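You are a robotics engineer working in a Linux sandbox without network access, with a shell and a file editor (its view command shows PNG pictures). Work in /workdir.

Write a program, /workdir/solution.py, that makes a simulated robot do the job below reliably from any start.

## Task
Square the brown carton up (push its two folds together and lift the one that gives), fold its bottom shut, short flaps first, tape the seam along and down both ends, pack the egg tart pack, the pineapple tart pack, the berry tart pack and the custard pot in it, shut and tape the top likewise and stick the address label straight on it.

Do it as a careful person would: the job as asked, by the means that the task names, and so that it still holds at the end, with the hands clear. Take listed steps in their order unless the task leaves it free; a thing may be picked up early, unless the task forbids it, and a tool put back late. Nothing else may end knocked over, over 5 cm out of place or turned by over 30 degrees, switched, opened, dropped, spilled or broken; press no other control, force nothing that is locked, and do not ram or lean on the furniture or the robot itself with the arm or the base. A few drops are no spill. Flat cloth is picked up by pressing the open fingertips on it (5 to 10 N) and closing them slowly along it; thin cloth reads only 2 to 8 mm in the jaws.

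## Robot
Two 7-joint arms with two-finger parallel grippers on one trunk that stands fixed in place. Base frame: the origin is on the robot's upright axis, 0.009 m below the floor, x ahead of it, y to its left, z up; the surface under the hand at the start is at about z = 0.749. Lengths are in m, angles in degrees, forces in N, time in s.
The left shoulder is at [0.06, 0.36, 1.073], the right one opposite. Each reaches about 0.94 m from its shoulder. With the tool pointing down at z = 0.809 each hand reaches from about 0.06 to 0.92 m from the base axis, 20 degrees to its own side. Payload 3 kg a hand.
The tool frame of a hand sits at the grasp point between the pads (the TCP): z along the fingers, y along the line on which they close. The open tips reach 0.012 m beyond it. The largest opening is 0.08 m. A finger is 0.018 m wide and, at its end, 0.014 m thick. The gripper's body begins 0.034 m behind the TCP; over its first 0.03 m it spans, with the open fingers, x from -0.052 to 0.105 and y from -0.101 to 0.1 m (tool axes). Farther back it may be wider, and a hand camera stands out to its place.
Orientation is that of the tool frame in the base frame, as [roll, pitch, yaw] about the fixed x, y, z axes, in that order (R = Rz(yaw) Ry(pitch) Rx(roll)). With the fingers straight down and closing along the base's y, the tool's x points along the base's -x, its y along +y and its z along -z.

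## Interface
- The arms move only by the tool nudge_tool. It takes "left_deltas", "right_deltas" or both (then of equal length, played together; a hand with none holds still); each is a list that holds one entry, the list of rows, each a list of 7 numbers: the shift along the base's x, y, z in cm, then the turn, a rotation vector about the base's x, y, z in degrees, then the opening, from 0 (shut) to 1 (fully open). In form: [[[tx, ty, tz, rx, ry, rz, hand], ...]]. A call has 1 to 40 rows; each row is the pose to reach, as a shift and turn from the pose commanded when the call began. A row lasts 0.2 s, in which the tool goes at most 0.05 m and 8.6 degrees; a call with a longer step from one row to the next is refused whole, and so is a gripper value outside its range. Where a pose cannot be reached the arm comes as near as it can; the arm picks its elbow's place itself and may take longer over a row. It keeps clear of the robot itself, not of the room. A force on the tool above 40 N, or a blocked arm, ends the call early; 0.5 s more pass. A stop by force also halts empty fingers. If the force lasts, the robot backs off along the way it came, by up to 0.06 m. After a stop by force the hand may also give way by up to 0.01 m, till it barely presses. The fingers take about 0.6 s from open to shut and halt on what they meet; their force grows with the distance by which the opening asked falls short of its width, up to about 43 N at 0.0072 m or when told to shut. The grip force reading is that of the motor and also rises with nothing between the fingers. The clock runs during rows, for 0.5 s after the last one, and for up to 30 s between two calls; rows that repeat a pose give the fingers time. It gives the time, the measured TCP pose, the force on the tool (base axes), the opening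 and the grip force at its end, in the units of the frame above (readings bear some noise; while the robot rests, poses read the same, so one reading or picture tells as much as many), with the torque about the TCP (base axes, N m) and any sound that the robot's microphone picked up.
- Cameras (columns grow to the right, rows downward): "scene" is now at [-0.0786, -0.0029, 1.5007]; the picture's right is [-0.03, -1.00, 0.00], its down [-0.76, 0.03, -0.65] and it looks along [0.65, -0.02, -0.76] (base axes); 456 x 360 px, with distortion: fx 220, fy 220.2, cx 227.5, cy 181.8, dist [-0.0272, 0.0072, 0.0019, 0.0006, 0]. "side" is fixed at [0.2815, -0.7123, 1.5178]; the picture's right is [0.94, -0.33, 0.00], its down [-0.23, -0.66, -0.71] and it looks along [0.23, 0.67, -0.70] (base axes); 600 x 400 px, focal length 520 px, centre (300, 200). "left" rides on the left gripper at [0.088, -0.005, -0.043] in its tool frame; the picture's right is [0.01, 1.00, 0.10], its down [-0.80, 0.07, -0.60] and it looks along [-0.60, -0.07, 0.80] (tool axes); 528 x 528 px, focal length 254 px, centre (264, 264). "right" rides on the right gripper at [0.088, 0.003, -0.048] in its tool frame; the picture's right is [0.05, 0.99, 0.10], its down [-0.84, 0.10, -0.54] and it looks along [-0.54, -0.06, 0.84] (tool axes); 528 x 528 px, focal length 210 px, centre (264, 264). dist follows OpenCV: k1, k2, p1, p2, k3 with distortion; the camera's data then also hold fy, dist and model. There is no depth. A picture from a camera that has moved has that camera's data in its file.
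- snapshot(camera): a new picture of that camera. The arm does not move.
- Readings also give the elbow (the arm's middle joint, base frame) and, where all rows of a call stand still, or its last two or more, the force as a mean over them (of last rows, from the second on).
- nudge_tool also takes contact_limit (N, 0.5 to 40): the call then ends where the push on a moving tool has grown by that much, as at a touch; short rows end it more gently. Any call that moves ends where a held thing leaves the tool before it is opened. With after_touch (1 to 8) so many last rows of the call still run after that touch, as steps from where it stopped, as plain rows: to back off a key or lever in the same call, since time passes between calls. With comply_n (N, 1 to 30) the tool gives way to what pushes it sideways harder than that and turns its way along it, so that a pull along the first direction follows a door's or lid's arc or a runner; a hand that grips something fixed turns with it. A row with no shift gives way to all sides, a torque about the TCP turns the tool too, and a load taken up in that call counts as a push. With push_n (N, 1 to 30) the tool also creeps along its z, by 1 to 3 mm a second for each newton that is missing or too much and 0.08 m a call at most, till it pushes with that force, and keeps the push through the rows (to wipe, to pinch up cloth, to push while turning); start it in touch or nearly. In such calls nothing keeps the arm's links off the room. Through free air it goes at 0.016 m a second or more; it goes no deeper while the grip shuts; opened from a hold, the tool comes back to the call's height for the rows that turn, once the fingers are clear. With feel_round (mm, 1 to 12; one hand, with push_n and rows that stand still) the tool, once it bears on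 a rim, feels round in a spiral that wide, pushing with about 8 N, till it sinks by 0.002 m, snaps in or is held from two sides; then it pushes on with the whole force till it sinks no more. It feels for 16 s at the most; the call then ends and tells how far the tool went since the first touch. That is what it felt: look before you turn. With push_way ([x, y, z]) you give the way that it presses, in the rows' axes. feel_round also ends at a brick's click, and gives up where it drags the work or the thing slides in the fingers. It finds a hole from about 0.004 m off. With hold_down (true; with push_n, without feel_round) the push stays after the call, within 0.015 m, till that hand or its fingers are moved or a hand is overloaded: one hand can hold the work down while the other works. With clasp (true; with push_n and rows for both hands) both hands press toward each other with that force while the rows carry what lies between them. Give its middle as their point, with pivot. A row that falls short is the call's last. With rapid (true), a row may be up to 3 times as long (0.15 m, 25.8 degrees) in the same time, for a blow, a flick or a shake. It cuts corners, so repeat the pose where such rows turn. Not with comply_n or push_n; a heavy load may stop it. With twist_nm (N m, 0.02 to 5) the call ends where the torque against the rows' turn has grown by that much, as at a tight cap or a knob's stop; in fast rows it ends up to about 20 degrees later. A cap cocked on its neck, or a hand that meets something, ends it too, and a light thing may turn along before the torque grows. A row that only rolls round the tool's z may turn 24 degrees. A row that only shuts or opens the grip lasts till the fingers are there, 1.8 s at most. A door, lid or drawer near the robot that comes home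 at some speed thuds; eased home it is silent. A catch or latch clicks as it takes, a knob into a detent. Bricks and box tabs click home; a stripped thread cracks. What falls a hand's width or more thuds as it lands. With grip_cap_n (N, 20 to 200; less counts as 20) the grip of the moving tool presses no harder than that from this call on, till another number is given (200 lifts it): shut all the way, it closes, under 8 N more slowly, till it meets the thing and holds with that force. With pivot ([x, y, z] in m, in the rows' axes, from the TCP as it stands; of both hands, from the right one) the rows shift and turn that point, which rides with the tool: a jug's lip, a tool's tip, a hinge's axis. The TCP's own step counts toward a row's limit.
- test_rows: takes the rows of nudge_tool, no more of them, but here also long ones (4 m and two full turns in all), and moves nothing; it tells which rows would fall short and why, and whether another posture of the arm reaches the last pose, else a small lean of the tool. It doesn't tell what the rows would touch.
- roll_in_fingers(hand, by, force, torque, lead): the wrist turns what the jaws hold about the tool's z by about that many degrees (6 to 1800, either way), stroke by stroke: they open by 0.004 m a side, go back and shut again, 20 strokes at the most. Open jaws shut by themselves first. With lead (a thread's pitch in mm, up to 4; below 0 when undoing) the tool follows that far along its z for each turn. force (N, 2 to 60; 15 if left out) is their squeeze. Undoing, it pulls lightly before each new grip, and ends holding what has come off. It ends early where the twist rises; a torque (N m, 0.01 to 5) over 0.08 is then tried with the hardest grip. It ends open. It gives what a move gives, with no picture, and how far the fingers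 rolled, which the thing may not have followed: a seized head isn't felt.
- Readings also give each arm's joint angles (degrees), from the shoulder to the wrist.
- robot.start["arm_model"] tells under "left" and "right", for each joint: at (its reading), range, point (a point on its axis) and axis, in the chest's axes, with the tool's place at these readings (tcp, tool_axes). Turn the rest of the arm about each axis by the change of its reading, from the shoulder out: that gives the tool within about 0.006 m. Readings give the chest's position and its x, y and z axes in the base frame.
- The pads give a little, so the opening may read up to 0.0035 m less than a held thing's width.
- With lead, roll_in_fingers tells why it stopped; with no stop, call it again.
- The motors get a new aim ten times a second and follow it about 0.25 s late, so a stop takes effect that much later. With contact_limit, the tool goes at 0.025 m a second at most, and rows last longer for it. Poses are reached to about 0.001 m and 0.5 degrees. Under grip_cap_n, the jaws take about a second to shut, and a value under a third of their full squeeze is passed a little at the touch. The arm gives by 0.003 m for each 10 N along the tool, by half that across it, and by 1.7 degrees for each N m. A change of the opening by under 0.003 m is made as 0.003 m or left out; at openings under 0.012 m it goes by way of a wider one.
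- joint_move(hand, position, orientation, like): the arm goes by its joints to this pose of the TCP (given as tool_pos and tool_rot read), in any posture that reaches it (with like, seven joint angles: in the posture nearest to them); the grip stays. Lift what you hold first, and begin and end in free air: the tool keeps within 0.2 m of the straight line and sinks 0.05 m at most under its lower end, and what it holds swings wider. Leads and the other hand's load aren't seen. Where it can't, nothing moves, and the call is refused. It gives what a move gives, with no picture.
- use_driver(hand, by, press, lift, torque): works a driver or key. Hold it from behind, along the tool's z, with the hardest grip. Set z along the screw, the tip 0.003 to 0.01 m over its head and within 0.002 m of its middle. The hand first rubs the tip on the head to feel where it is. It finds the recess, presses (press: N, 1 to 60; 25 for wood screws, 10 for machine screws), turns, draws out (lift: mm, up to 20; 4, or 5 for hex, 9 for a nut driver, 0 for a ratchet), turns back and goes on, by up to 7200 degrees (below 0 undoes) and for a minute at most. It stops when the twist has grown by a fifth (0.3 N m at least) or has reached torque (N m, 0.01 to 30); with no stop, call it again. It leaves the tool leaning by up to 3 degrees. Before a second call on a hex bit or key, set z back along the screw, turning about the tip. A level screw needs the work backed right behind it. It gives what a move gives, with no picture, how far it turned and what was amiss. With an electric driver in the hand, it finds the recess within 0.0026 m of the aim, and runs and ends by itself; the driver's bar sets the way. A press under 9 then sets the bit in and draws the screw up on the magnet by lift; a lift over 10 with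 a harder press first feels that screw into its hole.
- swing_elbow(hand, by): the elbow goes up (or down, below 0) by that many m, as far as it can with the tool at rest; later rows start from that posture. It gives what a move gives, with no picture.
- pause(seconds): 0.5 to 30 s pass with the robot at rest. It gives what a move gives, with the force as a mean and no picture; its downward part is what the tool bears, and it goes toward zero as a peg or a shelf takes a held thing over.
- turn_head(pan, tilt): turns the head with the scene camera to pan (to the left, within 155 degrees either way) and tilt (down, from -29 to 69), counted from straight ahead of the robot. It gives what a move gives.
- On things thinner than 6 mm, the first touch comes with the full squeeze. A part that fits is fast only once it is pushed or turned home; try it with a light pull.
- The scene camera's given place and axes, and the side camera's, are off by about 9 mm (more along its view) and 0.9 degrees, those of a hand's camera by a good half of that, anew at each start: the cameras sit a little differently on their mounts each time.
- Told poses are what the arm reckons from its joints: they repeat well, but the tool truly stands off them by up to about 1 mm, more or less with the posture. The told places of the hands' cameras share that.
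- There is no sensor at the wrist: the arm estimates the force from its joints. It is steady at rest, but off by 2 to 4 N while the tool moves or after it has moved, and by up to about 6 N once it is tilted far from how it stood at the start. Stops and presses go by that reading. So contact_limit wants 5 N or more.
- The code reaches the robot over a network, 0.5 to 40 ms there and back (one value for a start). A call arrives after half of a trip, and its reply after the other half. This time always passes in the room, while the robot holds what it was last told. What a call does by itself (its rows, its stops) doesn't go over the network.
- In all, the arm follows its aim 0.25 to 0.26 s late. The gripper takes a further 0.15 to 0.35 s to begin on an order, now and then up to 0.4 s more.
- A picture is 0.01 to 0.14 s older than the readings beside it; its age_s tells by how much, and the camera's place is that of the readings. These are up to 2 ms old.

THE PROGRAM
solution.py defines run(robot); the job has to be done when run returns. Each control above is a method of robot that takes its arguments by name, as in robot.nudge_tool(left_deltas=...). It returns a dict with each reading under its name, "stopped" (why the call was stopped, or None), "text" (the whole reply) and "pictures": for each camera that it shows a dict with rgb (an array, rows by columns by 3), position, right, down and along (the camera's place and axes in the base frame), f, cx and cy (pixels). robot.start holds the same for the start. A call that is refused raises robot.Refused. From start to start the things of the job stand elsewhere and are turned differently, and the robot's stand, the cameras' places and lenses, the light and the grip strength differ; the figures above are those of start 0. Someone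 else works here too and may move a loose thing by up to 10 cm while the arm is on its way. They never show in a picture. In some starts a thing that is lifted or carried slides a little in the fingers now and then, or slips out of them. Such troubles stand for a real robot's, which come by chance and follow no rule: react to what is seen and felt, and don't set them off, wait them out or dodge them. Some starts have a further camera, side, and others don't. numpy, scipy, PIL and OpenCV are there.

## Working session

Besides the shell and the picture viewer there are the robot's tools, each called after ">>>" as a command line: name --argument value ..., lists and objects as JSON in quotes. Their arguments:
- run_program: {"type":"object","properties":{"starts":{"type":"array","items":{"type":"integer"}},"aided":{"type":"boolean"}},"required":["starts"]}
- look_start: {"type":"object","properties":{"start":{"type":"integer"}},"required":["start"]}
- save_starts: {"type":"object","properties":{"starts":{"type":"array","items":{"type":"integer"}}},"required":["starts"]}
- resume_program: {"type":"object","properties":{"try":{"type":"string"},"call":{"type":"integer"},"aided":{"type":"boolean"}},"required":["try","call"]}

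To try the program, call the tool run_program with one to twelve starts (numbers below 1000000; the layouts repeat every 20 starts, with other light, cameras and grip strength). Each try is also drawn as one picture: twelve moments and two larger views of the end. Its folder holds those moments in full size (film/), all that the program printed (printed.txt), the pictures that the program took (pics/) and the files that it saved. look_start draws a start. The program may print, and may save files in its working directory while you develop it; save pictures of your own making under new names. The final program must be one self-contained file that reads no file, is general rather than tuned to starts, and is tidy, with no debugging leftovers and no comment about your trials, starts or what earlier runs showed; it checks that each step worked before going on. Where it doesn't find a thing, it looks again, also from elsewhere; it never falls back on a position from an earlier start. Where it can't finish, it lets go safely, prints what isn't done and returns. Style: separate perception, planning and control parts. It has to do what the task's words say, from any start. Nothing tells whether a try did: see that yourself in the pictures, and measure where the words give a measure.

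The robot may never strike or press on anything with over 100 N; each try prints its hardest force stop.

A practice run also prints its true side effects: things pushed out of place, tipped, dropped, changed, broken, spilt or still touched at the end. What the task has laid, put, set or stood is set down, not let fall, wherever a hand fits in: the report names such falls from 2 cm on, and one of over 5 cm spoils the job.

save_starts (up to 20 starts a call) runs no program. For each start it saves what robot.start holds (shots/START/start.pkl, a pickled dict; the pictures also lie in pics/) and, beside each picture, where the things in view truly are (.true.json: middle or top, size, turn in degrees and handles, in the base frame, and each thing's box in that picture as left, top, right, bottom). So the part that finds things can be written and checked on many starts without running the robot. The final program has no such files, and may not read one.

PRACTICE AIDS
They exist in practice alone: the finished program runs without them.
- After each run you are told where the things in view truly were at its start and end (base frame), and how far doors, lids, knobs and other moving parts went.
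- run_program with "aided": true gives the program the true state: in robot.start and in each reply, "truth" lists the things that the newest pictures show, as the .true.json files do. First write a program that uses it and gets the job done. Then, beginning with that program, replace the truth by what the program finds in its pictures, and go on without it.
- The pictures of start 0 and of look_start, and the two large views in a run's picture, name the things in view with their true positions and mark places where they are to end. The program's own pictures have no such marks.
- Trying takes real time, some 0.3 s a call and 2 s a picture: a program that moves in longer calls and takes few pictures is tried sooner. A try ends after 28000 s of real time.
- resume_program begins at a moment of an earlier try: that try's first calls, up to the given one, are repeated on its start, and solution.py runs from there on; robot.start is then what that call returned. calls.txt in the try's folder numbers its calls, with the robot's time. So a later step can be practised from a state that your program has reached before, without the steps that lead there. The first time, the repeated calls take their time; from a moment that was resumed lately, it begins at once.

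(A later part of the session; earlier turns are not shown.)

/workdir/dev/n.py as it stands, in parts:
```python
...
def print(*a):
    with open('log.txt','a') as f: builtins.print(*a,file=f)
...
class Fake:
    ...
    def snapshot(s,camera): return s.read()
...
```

```bash
for i in $(seq 56); do [ -f /tmp/bash_jobs.1000/c35c0baf77fa/rc ] && break; sleep 10; done; sed 's/ [0-9]*s / /g; s/ t[0-9]* .*//; s/W\[.*T[0-9]*,-[0-9]*//' /tmp/dry_all.txt
```

```text
072_start31  |1 >tap >cus |6 >tap |7 >tap |16 >tap |19 >tap
072_start32  |2 >ber >cus |6 >tap |16 >tap
079_start38  |1 >tap >egg |6 >tap |7 >tap |16 >tap |19 >tap
087_start52  |1 >tap |2 >ber >cus |6 >tap |16 >tap |19 >tap
080_start41  |1 >tap |6 >tap |16 >tap |19 >tap
080_start40  |1 >tap >egg |2 >pin |6 >tap |16 >tap |19 >tap
080_start42  |1 >tap >ber |2 >cus |6 >tap |16 >tap |19 >tap
084_start43  |1 >cus |3 >tap |6 >tap |16 >tap |19 >tap
087_start44  |1 >tap |2 >ber |3 >tap |6 >tap |7 >tap |16 >tap |19 >tap
079_start25  |1 >tap >egg |2 >tap |6 >tap |16 >tap |19 >tap
084_start47  |1 >tap >ber |2 >egg >pin |6 >tap |16 >tap |19 >tap
084_start46  |1 >tap >egg >cus |2 >ber |6 >tap |16 >tap |18 >tap |19 >tap
087_start48  |1 >tap |6 >tap |16 >tap |19 >tap
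070_start20  |1 >tap >egg |2 >pin |6 >tap |16 >tap |19 >tap
070_start24  |1 >tap |2 >ber |3 >tap |6 >tap |7 >tap |16 >tap |19 >tap
071_start26  |1 >tap >egg >cus |2 >ber |6 >tap |16 >tap |19 >tap
071_start30  |1 >ber |2 >cus |3 >tap |6 >tap |16 >tap |18 >tap |19 >tap
087_start49  |1 >tap |2 >egg >cus |6 >tap |16 >tap |18 >tap |19 >tap
062_start13  |1 >tap |6 >tap |16 >tap |19 >tap
084_start51  |1 >tap >cus |6 >tap |16 >tap |17 >tap |19 >tap
080_start54  |1 >tap >cus |3 >tap |6 >tap |16 >tap |19 >tap
072_start35  |1 >tap |2 >egg |6 >tap |7 >tap |16 >tap |19 >tap
079_start37  |1 >tap >pin >ber |2 >cus |6 >tap |16 >tap |19 >tap
080_start56  |1 >tap >pin >ber >cus |6 >tap |16 >tap |18 >tap |19 >tap
079_start34  |1 >tap >cus |3 >tap |6 >tap |7 >tap |16 >tap |19 >tap
080_start59  |1 >tap >pin >cus |6 >tap |16 >tap |19 >tap
079_start39  |1 >tap >pin >cus |6 >tap |16 >tap |19 >tap
071_start27  |1 >tap >ber |2 >egg >pin |6 >tap |16 >tap |19 >tap
072_start28  |1 >tap |6 >tap |16 >tap |19 >tap
071_start29  |1 >tap >cus |2 >egg |6 >tap |16 >tap |18 >tap |19 >tap
079_start36  |1 >tap >pin >ber >cus |6 >tap |16 >tap |18 >tap |19 >tap
084_start62  |1 >tap >ber |2 >cus |6 >tap |16 >tap |19 >tap
```

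```bash
cd /workdir; dev/mk; cp solution.py bak/final_101.py; python3 -c "import solution"
```

```text
unused run
unused local __getitem__ measure
2322 lines; over 130: []
```

>>> run_program --starts '[52004,41006,23009,85011,70018,56012]'

```text
start 52004: the program ran to its end; ended at 633 s after 436 calls; force stops 0; side effects: tape gun on the floor; picture: runs/101_start52004/film.png
truly, at the start (base frame, m): brown carton middle [0.45, 0.073, 0.744], turned -92.0 degrees; egg tart pack middle [0.281, 0.254, 0.759], turned 102.0 degrees; brown carton inside top [0.405, 0.074, 0.825], turned -92.0 degrees; pineapple tart pack middle [0.394, 0.292, 0.759], turned 51.0 degrees; berry tart pack middle [0.653, 0.063, 0.759], turned -141.0 degrees; custard pot middle [0.586, 0.25, 0.77], turned -138.0 degrees; address label middle [0.822, -0.248, 0.817], turned -107.0 degrees; brown carton back top flap middle [0.536, -0.09, 0.753], turned to 0.0 degrees (shut 90.0, open 0.0); brown carton back wall middle [0.445, -0.087, 0.753], turned to 178.0 degrees (shut 90.0, open 0.0); red tape gun middle [0.501, -0.306, 0.771], turned 5.0 degrees; brown carton back bottom flap middle [0.353, -0.084, 0.753], turned to 0.0 degrees (shut 90.0, open 0.0); brown carton front top flap middle [0.541, 0.07, 0.744], turned to 0.0 degrees (shut 90.0, open 0.0); folded white t-shirt middle [0.446, 0.533, 0.791], turned -87.0 degrees; brown carton left top flap middle [0.539, 0.11, 0.75], turned to 0.0 degrees (shut 90.0, open 0.0); white t-shirt middle [0.775, 0.539, 0.788], its own corners (two of the hem, then the upper outer ends) [[0.876, 0.501, 0.744], [0.843, 0.518, 0.743], [0.87, 0.583, 0.773], [0.87, 0.569, 0.746]], the middle of its top edge [0.716,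 0.557, 0.821], 12% lying open; brown carton left wall middle [0.451, 0.113, 0.75], turned to 2.0 degrees (shut 90.0, open 0.0)
truly, at the end (base frame, m): brown carton middle [0.463, -0.135, 0.873], turned -64.0 degrees; egg tart pack middle [0.281, 0.254, 0.759], turned 102.0 degrees; brown carton inside top [0.536, -0.098, 0.918], turned -64.0 degrees; pineapple tart pack middle [0.394, 0.292, 0.759], turned 51.0 degrees; berry tart pack middle [0.471, 0.181, 0.759], turned -141.0 degrees; custard pot middle [0.586, 0.25, 0.77], turned -138.0 degrees; address label middle [0.822, -0.248, 0.817], turned -107.0 degrees; folded white t-shirt middle [0.446, 0.533, 0.791], turned -87.0 degrees; folded white t-shirt middle [0.456, 0.541, 0.771], turned -86.0 degrees
truly, parts that move: brown carton back top flap turns from 90 (shut) to 0 (open) degrees: 0 at the start, 0 to 1.6 on the way, 0.9 at the end; brown carton back wall turns from 90 (shut) to 0 (open) degrees: 178 at the start, 45.1 to 178 on the way, 90.5 at the end; brown carton back bottom flap turns from 90 (shut) to 0 (open) degrees: 0 at the start, 0 to 90.3 on the way, 52.5 at the end; brown carton front top flap turns from 90 (shut) to 0 (open) degrees: 0 at the start, 0 to 1.2 on the way, 1 at the end; brown carton left top flap turns from 90 (shut) to 0 (open) degrees: 0 at the start, 0 to 0 on the way, -0 at the end; brown carton left wall turns from 90 (shut) to 0 (open) degrees: 2 at the start, 2 to 134.9 on the way, 89.5 at the end; brown carton left bottom flap turns from 90 (shut) to 0 (open) degrees: 0 at the start, 0 to 145 on the way, 87.6 at the end; brown carton front bottom flap turns from 90 (shut) to 0 (open) degrees: 0 at the start, 0 to 90.3 on the way, 52.6 at the end
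Trouble: a move was cut short (stopped in row 5 (right hand): the held thing left the tool; the commanded pose is now the measured one).
Trouble: a move was cut short (stopped in row 4 (right hand): the held thing left the tool; the commanded pose is now the measured one).
Trouble: the tape gun is not to be seen.
Trouble: the tape gun is not to be seen.
Trouble: no hand can get at the tape gun.
Trouble: the tape gun is not to be seen.
Trouble: the tape gun is not to be seen.
Trouble: the tape gun is not to be seen.
Not done: tape the bottom; lay the carton on its side; stand the carton up; spread the top flaps; pack item 1 of 4; pack item 2 of 4; pack item 3 of 4; pack item 4 of 4; fold the short flaps at the top; fold the long flaps at the top; tape the top; turn the carton for the label; stick the label on; clear up.

start 41006: the program ran to its end; ended at 1303 s after 773 calls; force stops 0; side effects: none; picture: runs/101_start41006/film.png
truly, at the start (base frame, m): brown carton middle [0.459, -0.077, 0.751], turned -81.0 degrees; egg tart pack middle [0.381, 0.102, 0.767], turned 178.0 degrees; brown carton inside top [0.415, -0.084, 0.833], turned -81.0 degrees; pineapple tart pack middle [0.533, 0.136, 0.767], turned 78.0 degrees; berry tart pack middle [0.622, 0.098, 0.767], turned -91.0 degrees; custard pot middle [0.664, -0.103, 0.779], turned -11.0 degrees; address label middle [0.79, -0.439, 0.824], turned -112.0 degrees; red tape gun middle [0.445, -0.439, 0.778], turned -3.0 degrees; brown carton back top flap middle [0.575, -0.22, 0.76], turned to 0.0 degrees (shut 90.0, open 0.0); brown carton right wall middle [0.491, -0.274, 0.754], turned to 2.0 degrees (shut 90.0, open 0.0); brown carton back wall middle [0.485, -0.235,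 0.76], turned to 178.0 degrees (shut 90.0, open 0.0); brown carton right bottom flap middle [0.405, -0.288, 0.754], turned to -0.0 degrees (shut 90.0, open 0.0); brown carton back bottom flap middle [0.395, -0.249, 0.76], turned to 0.0 degrees (shut 90.0, open 0.0); brown carton left top flap middle [0.539, -0.023, 0.758], turned to 0.0 degrees (shut 90.0, open 0.0); label feeder middle [0.814, -0.448, 0.787], turned -112.0 degrees; brown carton front top flap middle [0.549, -0.062, 0.751], turned to 0.0 degrees (shut 90.0, open 0.0)
truly, at the end (base frame, m): brown carton middle [0.59, 0.023, 0.802], turned -23.0 degrees; egg tart pack middle [0.479, -0.018, 0.774], turned -110.0 degrees; brown carton inside top [0.559, -0.052, 0.757], turned -23.0 degrees; pineapple tart pack middle [0.639, -0.083, 0.774], turned 66.0 degrees; berry tart pack middle [0.561, -0.048, 0.77], turned -112.0 degrees; custard pot middle [0.559, -0.049, 0.817], turned 103.0 degrees; address label middle [0.543, -0.09, 0.854], turned -112.0 degrees
truly, parts that move: brown carton back top flap turns from 90 (shut) to 0 (open) degrees: 0 at the start, -89 to 90.3 on the way, 90.2 at the end; brown carton right wall turns from 90 (shut) to 0 (open) degrees: 2 at the start, 2 to 134.3 on the way, 89.5 at the end; brown carton back wall turns from 90 (shut) to 0 (open) degrees: 178 at the start, 45.7 to 178 on the way, 90.5 at the end; brown carton right bottom flap turns from 90 (shut) to 0 (open) degrees: -0 at the start, -0 to 146.5 on the way, 89.7 at the end; brown carton back bottom flap turns from 90 (shut) to 0 (open) degrees: 0 at the start, 0 to 90.3 on the way, 90 at the end; brown carton left top flap turns from 90 (shut) to 0 (open) degrees: 0 at the start, 0 to 120.9 on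 the way, 89.9 at the end; brown carton front top flap turns from 90 (shut) to 0 (open) degrees: 0 at the start, -87.6 to 90.3 on the way, 90.2 at the end; brown carton left wall turns from 90 (shut) to 0 (open) degrees: 2 at the start, 2 to 134.3 on the way, 89.5 at the end
The job is done.

start 23009: the program ran to its end; ended at 1324 s after 783 calls; force stops 0; side effects: none; picture: runs/101_start23009/film.png
truly, at the start (base frame, m): brown carton middle [0.422, -0.074, 0.749], turned -83.0 degrees; egg tart pack middle [0.626, 0.064, 0.763], turned -83.0 degrees; brown carton inside top [0.377, -0.079, 0.831], turned -83.0 degrees; pineapple tart pack middle [0.369, 0.165, 0.763], turned 77.0 degrees; berry tart pack middle [0.499, 0.199, 0.763], turned -161.0 degrees; custard pot middle [0.621, -0.053, 0.777], turned 154.0 degrees; address label middle [0.792, -0.381, 0.822], turned -122.0 degrees; brown carton back top flap middle [0.531, -0.222, 0.758], turned to 0.0 degrees (shut 90.0, open 0.0); brown carton back wall middle [0.44, -0.233, 0.758], turned to 178.0 degrees (shut 90.0, open 0.0); brown carton right wall middle [0.444, -0.273, 0.752], turned to 2.0 degrees (shut 90.0, open 0.0); red tape gun middle [0.479, -0.43, 0.776], turned 1.0 degrees; brown carton back bottom flap middle [0.349, -0.243, 0.758], turned to 0.0 degrees (shut 90.0, open 0.0); brown carton right bottom flap middle [0.357, -0.283, 0.752], turned to -0.0 degrees (shut 90.0, open 0.0); brown carton front top flap middle [0.512, -0.064, 0.749], turned to 0.0 degrees (shut 90.0, open 0.0); brown carton left top flap middle [0.504, -0.024, 0.756], turned to 0.0 degrees (shut 90.0, open 0.0); folded white t-shirt middle [0.461, 0.409, 0.796], turned -89.0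 degrees
truly, at the end (base frame, m): brown carton middle [0.606, 0.014, 0.8], turned -35.0 degrees; egg tart pack middle [0.492, -0.005, 0.771], turned 57.0 degrees; brown carton inside top [0.559, -0.053, 0.755], turned -35.0 degrees; pineapple tart pack middle [0.631, -0.095, 0.771], turned 54.0 degrees; berry tart pack middle [0.561, -0.052, 0.767], turned -125.0 degrees; custard pot middle [0.562, -0.049, 0.813], turned 79.0 degrees; address label middle [0.538, -0.085, 0.852], turned -125.0 degrees; folded white t-shirt middle [0.461, 0.409, 0.796], turned -89.0 degrees
truly, parts that move: brown carton back top flap turns from 90 (shut) to 0 (open) degrees: 0 at the start, -87.5 to 89.8 on the way, 89.7 at the end; brown carton back wall turns from 90 (shut) to 0 (open) degrees: 178 at the start, 45.1 to 178 on the way, 90.5 at the end; brown carton right wall turns from 90 (shut) to 0 (open) degrees: 2 at the start, 2 to 134.9 on the way, 89.5 at the end; brown carton back bottom flap turns from 90 (shut) to 0 (open) degrees: 0 at the start, 0 to 90.3 on the way, 90 at the end; brown carton right bottom flap turns from 90 (shut) to 0 (open) degrees: -0 at the start, -0 to 145.9 on the way, 89.7 at the end; brown carton front top flap turns from 90 (shut) to 0 (open) degrees: 0 at the start, -85 to 89.8 on the way, 89.7 at the end; brown carton left top flap turns from 90 (shut) to 0 (open) degrees: 0 at the start, 0 to 115.7 on the way, 89.7 at the end; brown carton left wall turns from 90 (shut) to 0 (open) degrees: 2 at the start, 2 to 134.9 on the way, 89.5 at the end
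Trouble: the pineapple tart pack is no longer where it was.
The job is done.

start 85011: the program ran to its end; ended at 1156 s after 690 calls; force stops 0; side effects: none; picture: runs/101_start85011/film.png
truly, at the start (base frame, m): brown carton middle [0.618, 0.074, 0.734], turned -96.0 degrees; egg tart pack middle [0.453, 0.247, 0.75], turned 69.0 degrees; brown carton inside top [0.574, 0.078, 0.816], turned -96.0 degrees; pineapple tart pack middle [0.698, 0.271, 0.75], turned -73.0 degrees; berry tart pack middle [0.545, 0.286, 0.75], turned -76.0 degrees; custard pot middle [0.785, 0.016, 0.76], turned 150.0 degrees; address label middle [0.846, -0.253, 0.808], turned -120.0 degrees; brown carton back bottom flap middle [0.512, -0.076, 0.744], turned to 0.0 degrees (shut 90.0, open 0.0); brown carton right bottom flap middle [0.512, -0.117, 0.737], turned to -0.0 degrees (shut 90.0, open 0.0); brown carton back wall middle [0.603, -0.085, 0.744], turned to 178.0 degrees (shut 90.0, open 0.0); brown carton right wall middle [0.599, -0.125, 0.737], turned to 2.0 degrees (shut 90.0, open 0.0); folded white t-shirt middle [0.605, 0.547, 0.782], turned -89.0 degrees; brown carton front bottom flap middle [0.527, 0.083, 0.734], turned to 0.0 degrees (shut 90.0, open 0.0); folded white t-shirt middle [0.616, 0.555, 0.761], turned -88.0 degrees; brown carton left bottom flap middle [0.535, 0.122, 0.741], turned to 0.0 degrees (shut 90.0, open 0.0); brown carton back top flap middle [0.693, -0.094, 0.744], turned to 0.0 degrees (shut 90.0, open 0.0)
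truly, at the end (base frame, m): brown carton middle [0.591, 0.025, 0.785], turned -22.0 degrees; egg tart pack middle [0.482, -0.017, 0.757], turned 70.0 degrees; brown carton inside top [0.56, -0.051, 0.74], turned -22.0 degrees; pineapple tart pack middle [0.638, -0.081, 0.757], turned 65.0 degrees; berry tart pack middle [0.562, -0.049, 0.753], turned 68.0 degrees; custard pot middle [0.559, -0.053, 0.798], turned 168.0 degrees; address label middle [0.544, -0.09, 0.837], turned -112.0 degrees
truly, parts that move: brown carton back bottom flap turns from 90 (shut) to 0 (open) degrees: 0 at the start, 0 to 90.3 on the way, 90 at the end; brown carton right bottom flap turns from 90 (shut) to 0 (open) degrees: -0 at the start, -0 to 145.7 on the way, 89.7 at the end; brown carton back wall turns from 90 (shut) to 0 (open) degrees: 178 at the start, 45 to 178 on the way, 90.3 at the end; brown carton right wall turns from 90 (shut) to 0 (open) degrees: 2 at the start, 2 to 135 on the way, 89.7 at the end; brown carton front bottom flap turns from 90 (shut) to 0 (open) degrees: 0 at the start, 0 to 90.3 on the way, 90 at the end; brown carton left bottom flap turns from 90 (shut) to 0 (open) degrees: 0 at the start, 0 to 146.2 on the way, 89.7 at the end; brown carton back top flap turns from 90 (shut) to 0 (open) degrees: 0 at the start, -88.2 to 90.3 on the way, 90.2 at the end; brown carton left wall turns from 90 (shut) to 0 (open) degrees: 2 at the start, 2 to 135 on the way, 89.7 at the end
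The job is done.

start 70018: the program ran to its end; ended at 2098 s after 3784 calls; force stops 0; side effects: none; picture: runs/101_start70018/film.png
truly, at the start (base frame, m): brown carton middle [0.512, 0.053, 0.748], turned -96.0 degrees; egg tart pack middle [0.534, 0.258, 0.762], turned 99.0 degrees; brown carton inside top [0.468, 0.058, 0.83], turned -96.0 degrees; pineapple tart pack middle [0.444, 0.27, 0.762], turned -87.0 degrees; berry tart pack middle [0.342, 0.177, 0.762], turned 90.0 degrees; custard pot middle [0.607, 0.272, 0.774], turned -94.0 degrees; address label middle [0.73, -0.329, 0.822], turned -59.0 degrees; brown carton back wall middle [0.497, -0.106, 0.758], turned to 178.0 degrees (shut 90.0, open 0.0); brown carton back top flap middle [0.587, -0.115, 0.758], turned to 0.0 degrees (shut 90.0, open 0.0); brown carton back bottom flap middle [0.406, -0.097, 0.758], turned to 0.0 degrees (shut 90.0, open 0.0); red tape gun middle [0.5, -0.314, 0.775], turned -18.0 degrees; brown carton front top flap middle [0.603, 0.044, 0.748], turned to 0.0 degrees (shut 90.0, open 0.0); brown carton left bottom flap middle [0.429, 0.102, 0.755], turned to 0.0 degrees (shut 90.0, open 0.0); brown carton left wall middle [0.516, 0.093, 0.755], turned to 2.0 degrees (shut 90.0, open 0.0); carton leaflet middle [0.781, 0.008, 0.879], turned -95.0 degrees; brown carton front bottom flap middle [0.421, 0.062, 0.748], turned to 0.0 degrees (shut 90.0, open 0.0)
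truly, at the end (base frame, m): brown carton middle [0.511, 0.024, 0.799], turned -22.0 degrees; egg tart pack middle [0.405, -0.019, 0.77], turned -111.0 degrees; brown carton inside top [0.48, -0.052, 0.754], turned -22.0 degrees; pineapple tart pack middle [0.562, -0.08, 0.77], turned -114.0 degrees; berry tart pack middle [0.483, -0.048, 0.766], turned 68.0 degrees; custard pot middle [0.479, -0.055, 0.809], turned -167.0 degrees; address label middle [0.469, -0.086, 0.851], turned -114.0 degrees; folded white t-shirt middle [0.506, 0.525, 0.795], turned -93.0 degrees
truly, parts that move: brown carton back wall turns from 90 (shut) to 0 (open) degrees: 178 at the start, 45 to 178 on the way, 90.3 at the end; brown carton back top flap turns from 90 (shut) to 0 (open) degrees: 0 at the start, -87.8 to 90.3 on the way, 90.2 at the end; brown carton back bottom flap turns from 90 (shut) to 0 (open) degrees: 0 at the start, 0 to 90.3 on the way, 90 at the end; brown carton front top flap turns from 90 (shut) to 0 (open) degrees: 0 at the start, -86.6 to 90.3 on the way, 90.2 at the end; brown carton left bottom flap turns from 90 (shut) to 0 (open) degrees: 0 at the start, 0 to 144.9 on the way, 89.7 at the end; brown carton left wall turns from 90 (shut) to 0 (open) degrees: 2 at the start, 2 to 135 on the way, 89.7 at the end; brown carton front bottom flap turns from 90 (shut) to 0 (open) degrees: 0 at the start, 0 to 90.3 on the way, 90 at the end; brown carton left top flap turns from 90 (shut) to 0 (open) degrees: 0 at the start, 0 to 118.2 on the way, 89.9 at the end
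Trouble: a move was cut short (out of reach).
Trouble: a move was cut short (out of reach).
RecursionError: maximum recursion depth exceeded.
The job is done.

start 56012: the program ran to its end; ended at 1265 s after 752 calls; force stops 0; side effects: none; picture: runs/101_start56012/film.png
truly, at the start (base frame, m): brown carton middle [0.496, -0.103, 0.734], turned -95.0 degrees; egg tart pack middle [0.422, 0.11, 0.749], turned -77.0 degrees; brown carton inside top [0.452, -0.098, 0.816], turned -95.0 degrees; pineapple tart pack middle [0.557, 0.13, 0.749], turned 142.0 degrees; berry tart pack middle [0.695, -0.115, 0.749], turned -32.0 degrees; custard pot middle [0.691, 0.037, 0.76], turned -27.0 degrees; address label middle [0.738, -0.476, 0.808], turned -95.0 degrees; brown carton back wall middle [0.482, -0.262, 0.744], turned to 178.0 degrees (shut 90.0, open 0.0); brown carton back top flap middle [0.573, -0.27, 0.744], turned to 0.0 degrees (shut 90.0, open 0.0); brown carton back bottom flap middle [0.391, -0.253, 0.744], turned to 0.0 degrees (shut 90.0, open 0.0); brown carton left wall middle [0.5, -0.063, 0.741], turned to 2.0 degrees (shut 90.0, open 0.0); red tape gun middle [0.474, -0.481, 0.761], turned 0.0 degrees; brown carton front top flap middle [0.587, -0.111, 0.734], turned to 0.0 degrees (shut 90.0, open 0.0); brown carton left top flap middle [0.587, -0.071, 0.741], turned to 0.0 degrees (shut 90.0, open 0.0); brown carton left bottom flap middle [0.413, -0.055, 0.741], turned to 0.0 degrees (shut 90.0, open 0.0); brown carton front bottom flap middle [0.405, -0.094, 0.734], turned to 0.0 degrees (shut 90.0, open 0.0)
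truly, at the end (base frame, m): brown carton middle [0.591, 0.025, 0.785], turned -22.0 degrees; egg tart pack middle [0.486, -0.019, 0.757], turned 70.0 degrees; brown carton inside top [0.56, -0.051, 0.74], turned -22.0 degrees; pineapple tart pack middle [0.639, -0.082, 0.757], turned -114.0 degrees; berry tart pack middle [0.564, -0.049, 0.753], turned 68.0 degrees; custard pot middle [0.563, -0.048, 0.798], turned 90.0 degrees; address label middle [0.545, -0.09, 0.837], turned -112.0 degrees
truly, parts that move: brown carton back wall turns from 90 (shut) to 0 (open) degrees: 178 at the start, 45 to 178 on the way, 90.6 at the end; brown carton back top flap turns from 90 (shut) to 0 (open) degrees: 0 at the start, -88.6 to 90.3 on the way, 90.2 at the end; brown carton back bottom flap turns from 90 (shut) to 0 (open) degrees: 0 at the start, 0 to 90.3 on the way, 90 at the end; brown carton left wall turns from 90 (shut) to 0 (open) degrees: 2 at the start, 2 to 135 on the way, 89.4 at the end; brown carton front top flap turns from 90 (shut) to 0 (open) degrees: 0 at the start, -87.3 to 90.3 on the way, 90.2 at the end; brown carton left top flap turns from 90 (shut) to 0 (open) degrees: 0 at the start, 0 to 119.4 on the way, 89.9 at the end; brown carton left bottom flap turns from 90 (shut) to 0 (open) degrees: 0 at the start, 0 to 145.4 on the way, 89.7 at the end; brown carton front bottom flap turns from 90 (shut) to 0 (open) degrees: 0 at the start, 0 to 90.3 on the way, 90 at the end
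Trouble: the custard pot has been moved.
The job is done.
```

```bash
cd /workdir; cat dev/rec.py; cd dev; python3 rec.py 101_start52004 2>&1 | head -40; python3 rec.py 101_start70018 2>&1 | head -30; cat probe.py
```

```text
"""dev/rec.py RUNDIR : calls around each recovery (1 s pause) in an unaided run"""
import sys,re
L=[l.split() for l in open('/workdir/runs/%s/calls.txt'%sys.argv[1])]
t=[float(l[1]) for l in L]
print('long pauses',[(L[i][0],round(t[i]-t[i-1])) for i in range(1,len(L)) if L[i][3]=='pause' and t[i]-t[i-1]>4])
for i in range(1,len(L)):
    if L[i][3]=='pause' and t[i]-t[i-1]<4 and L[i+1][3]!="snapshot":
        print(L[i][0],t[i],' '.join('%s%.1f'%(L[j][3][0],t[j]-t[j-1]) for j in range(i-14,i+8)))
long pauses [('69', 6), ('181', 8), ('204', 6)]
230 405.4 j2.8 j2.0 j2.0 j1.0 p1.0 s0.0 n3.7 p1.0 s0.0 n2.8 p1.0 s0.0 n1.5 n1.8 p1.5 j1.7 j2.3 j2.7 n1.5 p1.0 s0.0 s0.0
278 468.5 n1.8 j3.5 j1.8 j2.6 j1.4 j1.5 j1.5 j1.5 p1.0 s0.0 s0.0 s0.0 n4.1 n1.5 p1.5 n1.7 j1.8 j2.2 j2.4 j1.6 j2.5 n1.7
313 507.0 s0.0 j2.5 j1.8 j1.6 p1.0 s0.0 s0.1 j3.3 j1.7 j2.4 p1.0 s0.0 s0.0 s0.0 p2.8 j2.8 j2.1 p1.0 s0.0 s0.0 s0.0 p1.1
343 538.8 s0.0 j3.3 j2.6 j1.7 p1.0 s0.0 s0.0 j3.3 j1.9 j2.4 p1.0 s0.0 s0.0 s0.0 p2.7 p1.5 j2.1 j1.9 p1.0 s0.0 s0.0 s0.0
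344 540.3 j3.3 j2.6 j1.7 p1.0 s0.0 s0.0 j3.3 j1.9 j2.4 p1.0 s0.0 s0.0 s0.0 p2.7 p1.5 j2.1 j1.9 p1.0 s0.0 s0.0 s0.0 p1.2
374 569.6 s0.0 j2.5 j2.5 j1.7 p1.0 s0.0 s0.1 j3.3 j1.7 j1.6 p1.0 s0.0 s0.1 s0.0 p2.7 j2.1 j1.9 p1.0 s0.0 s0.0 s0.0 p1.1
404 597.6 s0.1 j2.6 j1.8 j1.7 p1.0 s0.0 s0.0 j3.4 j1.8 j1.7 p1.0 s0.0 s0.0 s0.0 p2.7 j2.1 j1.9 p1.0 s0.0 s0.0 s0.1 p1.1
long pauses [('107', 6), ('172', 8), ('195', 6), ('1436', 6), ('1605', 8), ('1630', 6)]
274 499.0 j1.6 p1.0 s0.0 s0.0 s0.0 n4.8 n1.7 n3.8 n1.9 n2.1 n7.3 n2.5 n1.1 n3.9 p1.5 n1.8 n0.7 n5.0 n2.1 n2.0 n1.7 j1.0
316 571.6 j2.0 p1.0 s0.0 s0.1 s0.0 n4.1 n1.7 n3.7 n1.9 n2.1 n7.3 n2.6 n1.1 n5.5 p1.5 n1.8 n0.7 n3.0 n2.1 n1.9 n1.2 n0.9
1297 1279.9 n0.8 n0.7 n0.7 n0.7 n0.7 n0.7 n0.8 n0.7 n0.7 n0.7 n0.7 n0.7 n0.8 n0.7 p1.5 n0.7 j1.4 j2.5 j2.3 j2.4 n1.7 p1.0
import cv2
def run(robot):
    r=robot.start
    for h in ('left','right'): print(h,*[r[h+k] for k in ('_tool_pos','_tool_rot','_wrist_force','_joint angles')])
    for c in ('scene','left','right'):
        s=robot.snapshot(camera=c); cv2.imwrite('x_%s.png'%c,s['pictures'][c]['rgb'][...,::-1])
```

View /workdir/runs/101_start52004/film.png

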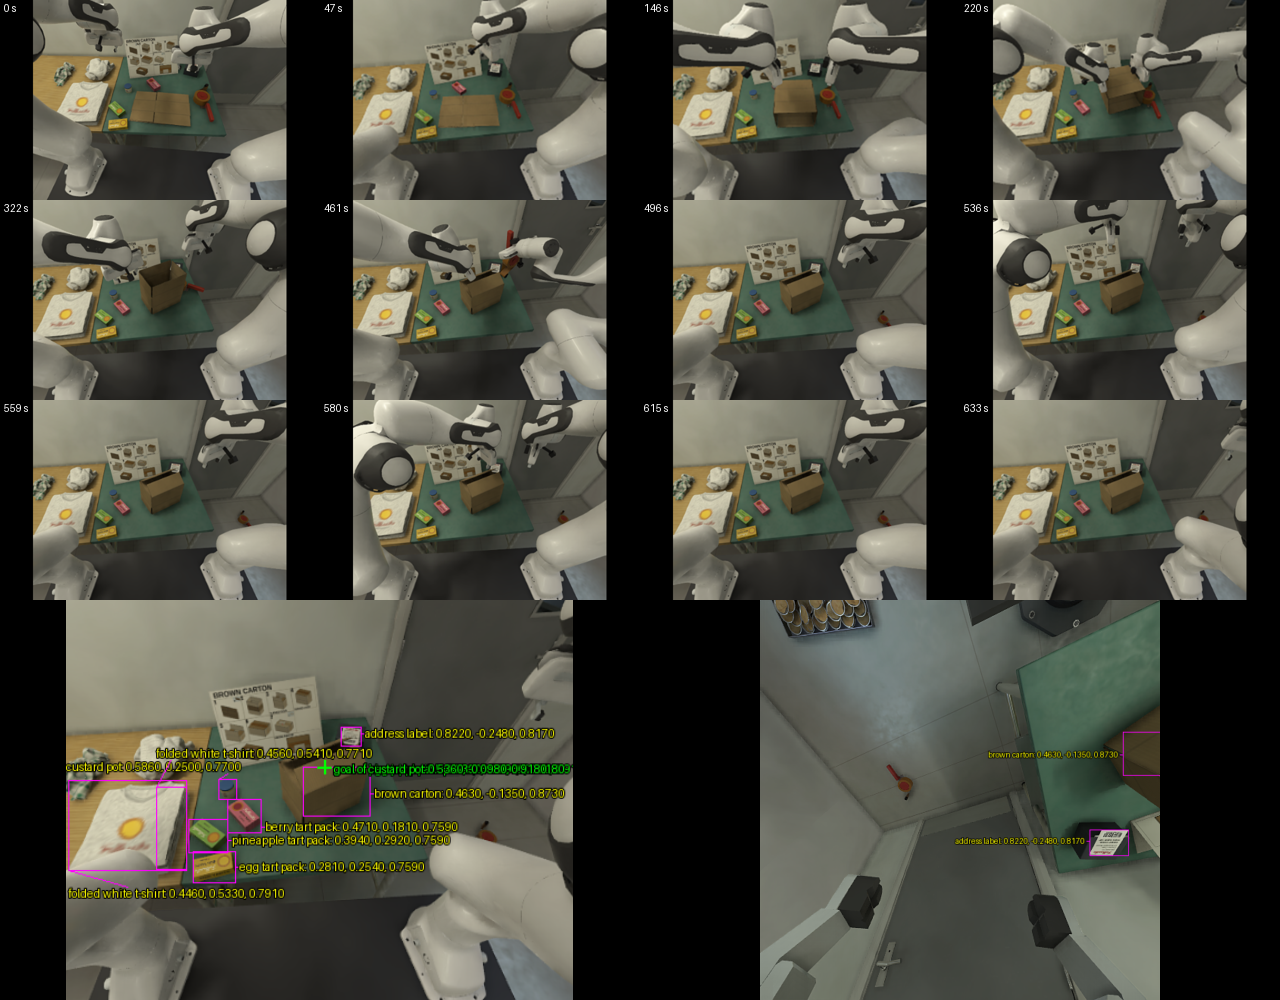

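```bash
cd /workdir; sed -n 250,330p runs/101_start70018/calls.txt | awk '{printf "%s:%s%s ",$1,substr($4,1,1),(NF>4?"*":"")}'; echo; sed -n 272,280p runs/101_start70018/calls.txt; grep -n "^def taping" -B12 -A42 src/e_strokes.py | cut -d- -f2-; cat > solution.py <<'EOF'
import cv2
def run(robot):
    r=robot.start
    print({k:v for k,v in r.items() if k not in('pictures','text','truth') and not k.startswith(('chest','head')) and 'torque' not in k})
    for c in ('scene','left','right'):
        s=robot.snapshot(camera=c); cv2.imwrite('x_%s.png'%c,s['pictures'][c]['rgb'][...,::-1])
EOF
```

```text
250:n 251:n 252:n 253:j 254:j 255:j 256:j 257:j 258:j 259:j 260:j 261:p 262:s 263:s 264:s 265:n 266:n 267:n 268:n 269:n 270:n 271:n 272:n 273:n 274:p 275:n 276:n 277:n 278:n 279:n 280:n 281:j 282:j 283:j 284:j 285:j 286:n 287:p 288:s 289:s 290:p 291:s 292:s 293:s 294:j 295:p 296:s 297:s 298:n 299:j 300:j 301:j 302:j 303:p 304:s 305:s 306:s 307:n 308:n 309:n 310:n 311:n 312:n 313:n 314:n 315:n 316:p 317:n 318:n 319:n 320:n 321:n 322:n 323:n 324:n 325:n 326:n 327:n 328:n 329:n 330:n 
272 493.6 s nudge_tool
273 497.5 s nudge_tool
274 499.0 s pause
275 500.8 s nudge_tool
276 501.5 s nudge_tool
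277 506.5 s nudge_tool
278 508.6 s nudge_tool
279 510.6 s nudge_tool
280 512.3 s nudge_tool
    if catch:
        over, *down = (carton.deck() @ tips((s, -0.045, height), -Z, -Y)
                       for s, height in ((0, 0.09), (-0.012, 0.045), (0, 0.02), (0, -0.004)))
        stroke = {"near": [{"left": above["left"], "right": over}] + solo("right", down),
                  "first": solo("left", [stage["left"] for stage in half]) + solo("right", [over]),
                  "half": solo("right", [up(0.03) @ above["right"]] + [stage["right"] for stage in [above] + half])}
    return {**stroke, "bend": stages(60, 75, 85, 92, 97), "leave": stages(50) + [moved(*stages(10), up(0.05))]}


GUN_GRIP = shift(-0.048, -0.018, Gun.MIDDLE + 0.001) @ turn(Y, -28) @ aim(ORIGIN, -Z, X)


182:def taping(carton):
    """The roller goes up the +x wall, along the seam and down the -x wall while the left hand holds the carton.

    The gun can yield in the jaws, so a few degrees of `pry` keep its roller pressed on.
    """
    def roller(s, height, slope, pry=0):
        tool = aim(np.array([s, 0, height]), -Y, X * cos(slope) - Z * sin(slope)) @ shift(-Gun.ROLLER) @ GUN_GRIP
        return {"right": carton.deck() @ turn(Y, pry, tool[:3, 3]) @ tool}

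    def over_edge(s, first, slopes, pries):
        return [roller(s + 0.0175 * cos(angle), 0.0175 * sin(angle) - 0.006, slope, pry)
                for angle, slope, pry in zip(range(first, first + 91, 15), slopes, pries)]

    def astride(side, height, lean=0):
        return {"left": carton.deck() @ tips((-0.1, side, height), -Z * cos(lean) + X * sin(lean), -X)}

    def beside(side, height):
        return {"left": carton.deck() @ tips((0.04, side, height), -Z + 0.1 * (X - Y), Y - X)}

    return {"hold": [{**astride(0, 0.1, 22), **roller(0.18, -0.01, 80)}, astride(0, 0.004, 22), astride(0, 0.001),
                     astride(0, -0.005)],
            "near": [roller(0.16, -0.048, 80), roller(0.145, -0.048, 80)],
            "first end": [roller(0.1365, -0.048, 80, 4)] + over_edge(0.118, 0, [80] * 7, (7, 7, 6.5, 5.5, 4, 2, 0)),
            "tack": [roller(0.07, 0.0118, 82)],
            "make way": [astride(0, 0.05), astride(0.22, 0.09)],
            "seam": [roller(0, 0.011, 70), roller(-0.06, 0.011, 50), roller(-0.1, 0.011, 34, 1)],
            "come back": [beside(0.13, 0.05), beside(0.05, 0.015)],
            "hold again": [beside(0.05, -0.005)],
            "edge": over_edge(-0.118, 90, np.linspace(30, 15, 7), (1.5, 1.5, 1.5, 1.5, 1, 0.5, 0)),
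            "last end": [roller(s, height, 15) for s, height in ((-0.133, -0.005), (-0.13, -0.006), (-0.124, -0.041))],
            "cut": [roller(-0.125, -0.043, slope) for slope in (28, 33, 37, 40, 43, 46)]
            + [roller(s, -0.044, slope) for s, slope in ((-0.124, 49), (-0.122, 51), (-0.119, 52))],
            "leave": [roller(-0.165, -0.04, 45), beside(0.05, 0.06)]}


def grips(thing):
    """Poses of the tool in a thing's frame to take it by, the handiest first."""
    if isinstance(thing, Gun):
        return [GUN_GRIP]
    if thing.lies():
        return [flat(0, 0, thing["height"] - 0.004, -90 * np.sign(lean)) @ turn(Y, -lean) @ aim(ORIGIN, -Z, X)
                for lean in (65, -40, 90, -90, 120)]
    offsets = dict.fromkeys(np.array([0, 0.18, -0.18, 0.45, -0.45, 0.72, -0.72]) * (thing["length"] - thing["width"]))
```

>>> resume_program --try "101_start70018" --call 273

```text
start 70018: the program ran to its end; ended at 498 s after 3 calls; force stops 0; side effects: order carton back bottom is still touched; tape gun is still touched; picture: runs/102_start70018/film.png
truly, at the start (base frame, m): brown carton middle [0.512, 0.053, 0.748], turned -96.0 degrees; egg tart pack middle [0.534, 0.258, 0.762], turned 99.0 degrees; brown carton inside top [0.468, 0.058, 0.83], turned -96.0 degrees; pineapple tart pack middle [0.444, 0.27, 0.762], turned -87.0 degrees; berry tart pack middle [0.342, 0.177, 0.762], turned 90.0 degrees; custard pot middle [0.607, 0.272, 0.774], turned -94.0 degrees; address label middle [0.73, -0.329, 0.822], turned -59.0 degrees; brown carton back wall middle [0.497, -0.106, 0.758], turned to 178.0 degrees (shut 90.0, open 0.0); brown carton back top flap middle [0.587, -0.115, 0.758], turned to 0.0 degrees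 (shut 90.0, open 0.0); brown carton back bottom flap middle [0.406, -0.097, 0.758], turned to 0.0 degrees (shut 90.0, open 0.0); red tape gun middle [0.5, -0.314, 0.775], turned -18.0 degrees; brown carton front top flap middle [0.603, 0.044, 0.748], turned to 0.0 degrees (shut 90.0, open 0.0); brown carton left bottom flap middle [0.429, 0.102, 0.755], turned to 0.0 degrees (shut 90.0, open 0.0); brown carton left wall middle [0.516, 0.093, 0.755], turned to 2.0 degrees (shut 90.0, open 0.0); carton leaflet middle [0.781, 0.008, 0.879], turned -95.0 degrees; brown carton front bottom flap middle [0.421, 0.062, 0.748], turned to 0.0 degrees (shut 90.0, open 0.0)
truly, at the end (base frame, m): brown carton middle [0.435, -0.12, 0.878], turned -63.0 degrees; egg tart pack middle [0.43, -0.319, 0.762], turned -120.0 degrees; brown carton inside top [0.508, -0.083, 0.923], turned -63.0 degrees; pineapple tart pack middle [0.444, 0.27, 0.762], turned -87.0 degrees; berry tart pack middle [0.342, 0.177, 0.762], turned 90.0 degrees; custard pot middle [0.608, 0.273, 0.774], turned -93.0 degrees; address label middle [0.73, -0.329, 0.822], turned -59.0 degrees; brown carton back bottom flap middle [0.546, -0.067, 0.928], turned to 90.3 degrees (shut 90.0, open 0.0); red tape gun middle [0.397, 0.134, 1.027], turned -64.0 degrees; brown carton back wall middle [0.582, -0.048, 0.878], turned to 91.1 degrees (shut 90.0, open 0.0); brown carton front bottom flap middle [0.471, -0.102, 0.928], turned to 90.3 degrees (shut 90.0, open 0.0); brown carton left bottom flap middle [0.471, -0.012, 0.925], turned to 90.0 degrees (shut 90.0, open 0.0); brown carton back top flap middle [0.581, -0.049, 0.787], turned to 1.2 degrees (shut 90.0, open 0.0); brown carton left wall middle [0.453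, 0.025, 0.878], turned to 88.9 degrees (shut 90.0, open 0.0); brown carton front top flap middle [0.435, -0.12, 0.787], turned to -0.1 degrees (shut 90.0, open 0.0); brown carton left top flap middle [0.453, 0.025, 0.791], turned to -0.0 degrees (shut 90.0, open 0.0)
truly, parts that move: brown carton back wall turns from 90 (shut) to 0 (open) degrees: 178 at the start, 45 to 178 on the way, 91.1 at the end; brown carton back top flap turns from 90 (shut) to 0 (open) degrees: 0 at the start, 0 to 1.2 on the way, 1.2 at the end; brown carton back bottom flap turns from 90 (shut) to 0 (open) degrees: 0 at the start, 0 to 90.3 on the way, 90.3 at the end; brown carton front top flap turns from 90 (shut) to 0 (open) degrees: 0 at the start, -0.2 to 0.6 on the way, -0.1 at the end; brown carton left bottom flap turns from 90 (shut) to 0 (open) degrees: 0 at the start, 0 to 144.9 on the way, 90 at the end; brown carton left wall turns from 90 (shut) to 0 (open) degrees: 2 at the start, 2 to 135 on the way, 88.9 at the end; brown carton front bottom flap turns from 90 (shut) to 0 (open) degrees: 0 at the start, 0 to 90.3 on the way, 90.3 at the end; brown carton left top flap turns from 90 (shut) to 0 (open) degrees: 0 at the start, 0 to 0 on the way, -0 at the end
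{'stopped': None, 'time_s': 497.5, 'left_tool_pos': [0.5713, -0.0957, 0.9428], 'left_tool_rot': [179.7, 7.9, 71.9], 'left_wrist_force': [-1.9, -0.2, 12.7], 'left_gripper_width': 0.02, 'left_grip_force': 0.0, 'left_joint angles': [0.8, 40.3, 47.7, 95.9, -26.8, 53.9, -52.3], 'left_elbow': [0.306, 0.296, 1.278], 'right_tool_pos': [0.3727, 0.1808, 1.0312], 'right_tool_rot': [-101.6, 20.7, -93.3], 'right_wrist_force': [-1.2, -0.6, -1.9], 'right_gripper_width': 0.0221, 'right_grip_force': 27.7, 'right_joint angles': [16.7, 34.3, 66.9, 121.5, -112.1, 96.4, 62.1], 'right_elbow': [0.2342, -0.229, 1.316], 'right hand out of reach, approached as far as the arm can': 'row 17 (row 17: the arm would meet the other arm; short by 0.005 m and 1.0 degrees)', "right joints allow a turn about the tool's z of": [60.0, -120.0], 'heard': 'rip, rip', 'arm_model': {'left': {'at': [4.77, -22.3, 6.84, 142.69, 3.02, 59.54, 9.62], 'range': [[-164.0, 164.0], [-99.0, 99.0], [-164.0, 164.0], [6.0, 174.0], [-164.0, 164.0], [-33.0, 179.0], [-209.0, 119.0]], 'point': [[0.06, 0.36, 0.0], [0.06, 0.36, 0.0], [-0.0595, 0.37, 0.2924], [0.0152, 0.3539, 0.3234], [0.382, 0.2876, 0.1995], [0.382, 0.2876, 0.1995], [0.4687, 0.273, 0.0925]], 'axis': [[0.0, 0.0, -1.0], [0.0831, 0.9965, 0.0], [0.3782, -0.0315, -0.9252], [0.1923, 0.9803, 0.0452], [-0.8496, 0.1433, 0.5075], [0.1662, 0.9861, -0.0002], [0.0008, 0.0, 1.0]], 'slides': [False, False, False, False, False, False, False], 'tcp': [0.4686, 0.273, -0.0075], 'tool_axes': [[-1.0, -0.0009, 0.0008], [-0.0009, 1.0, 0.0], [-0.0008, 0.0, -1.0]]}, 'right': {'at': [21.05, -4.64, 4.96, 128.58, 0.49, 56.05, 25.73], 'range': [[-164.0, 164.0], [-99.0, 99.0], [-164.0, 164.0], [6.0, 174.0], [-164.0, 164.0], [-33.0, 179.0], [-209.0, 119.0]], 'point': [[0.06, -0.36, 0.0], [0.06, -0.36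, 0.0], [0.0361, -0.3692, 0.315], [0.11, -0.3331, 0.3216], [0.4382, -0.1742, 0.1756], [0.4382, -0.1742, 0.1756], [0.5174, -0.136, 0.0686]], 'axis': [[0.0, 0.0, 1.0], [-0.3593, 0.9332, 0.0], [-0.0755, -0.0291, 0.9967], [-0.4384, 0.8988, -0.007], [0.7472, 0.3601, -0.5585], [-0.4341, 0.9009, 0.0], [-0.0001, 0.0, -1.0]], 'slides': [False, False, False, False, False, False, False], 'tcp': [0.5174, -0.136, -0.0314], 'tool_axes': [[-1.0, 0.0, 0.0001], [0.0, 1.0, 0.0], [-0.0001, 0.0, -1.0]]}}}
```

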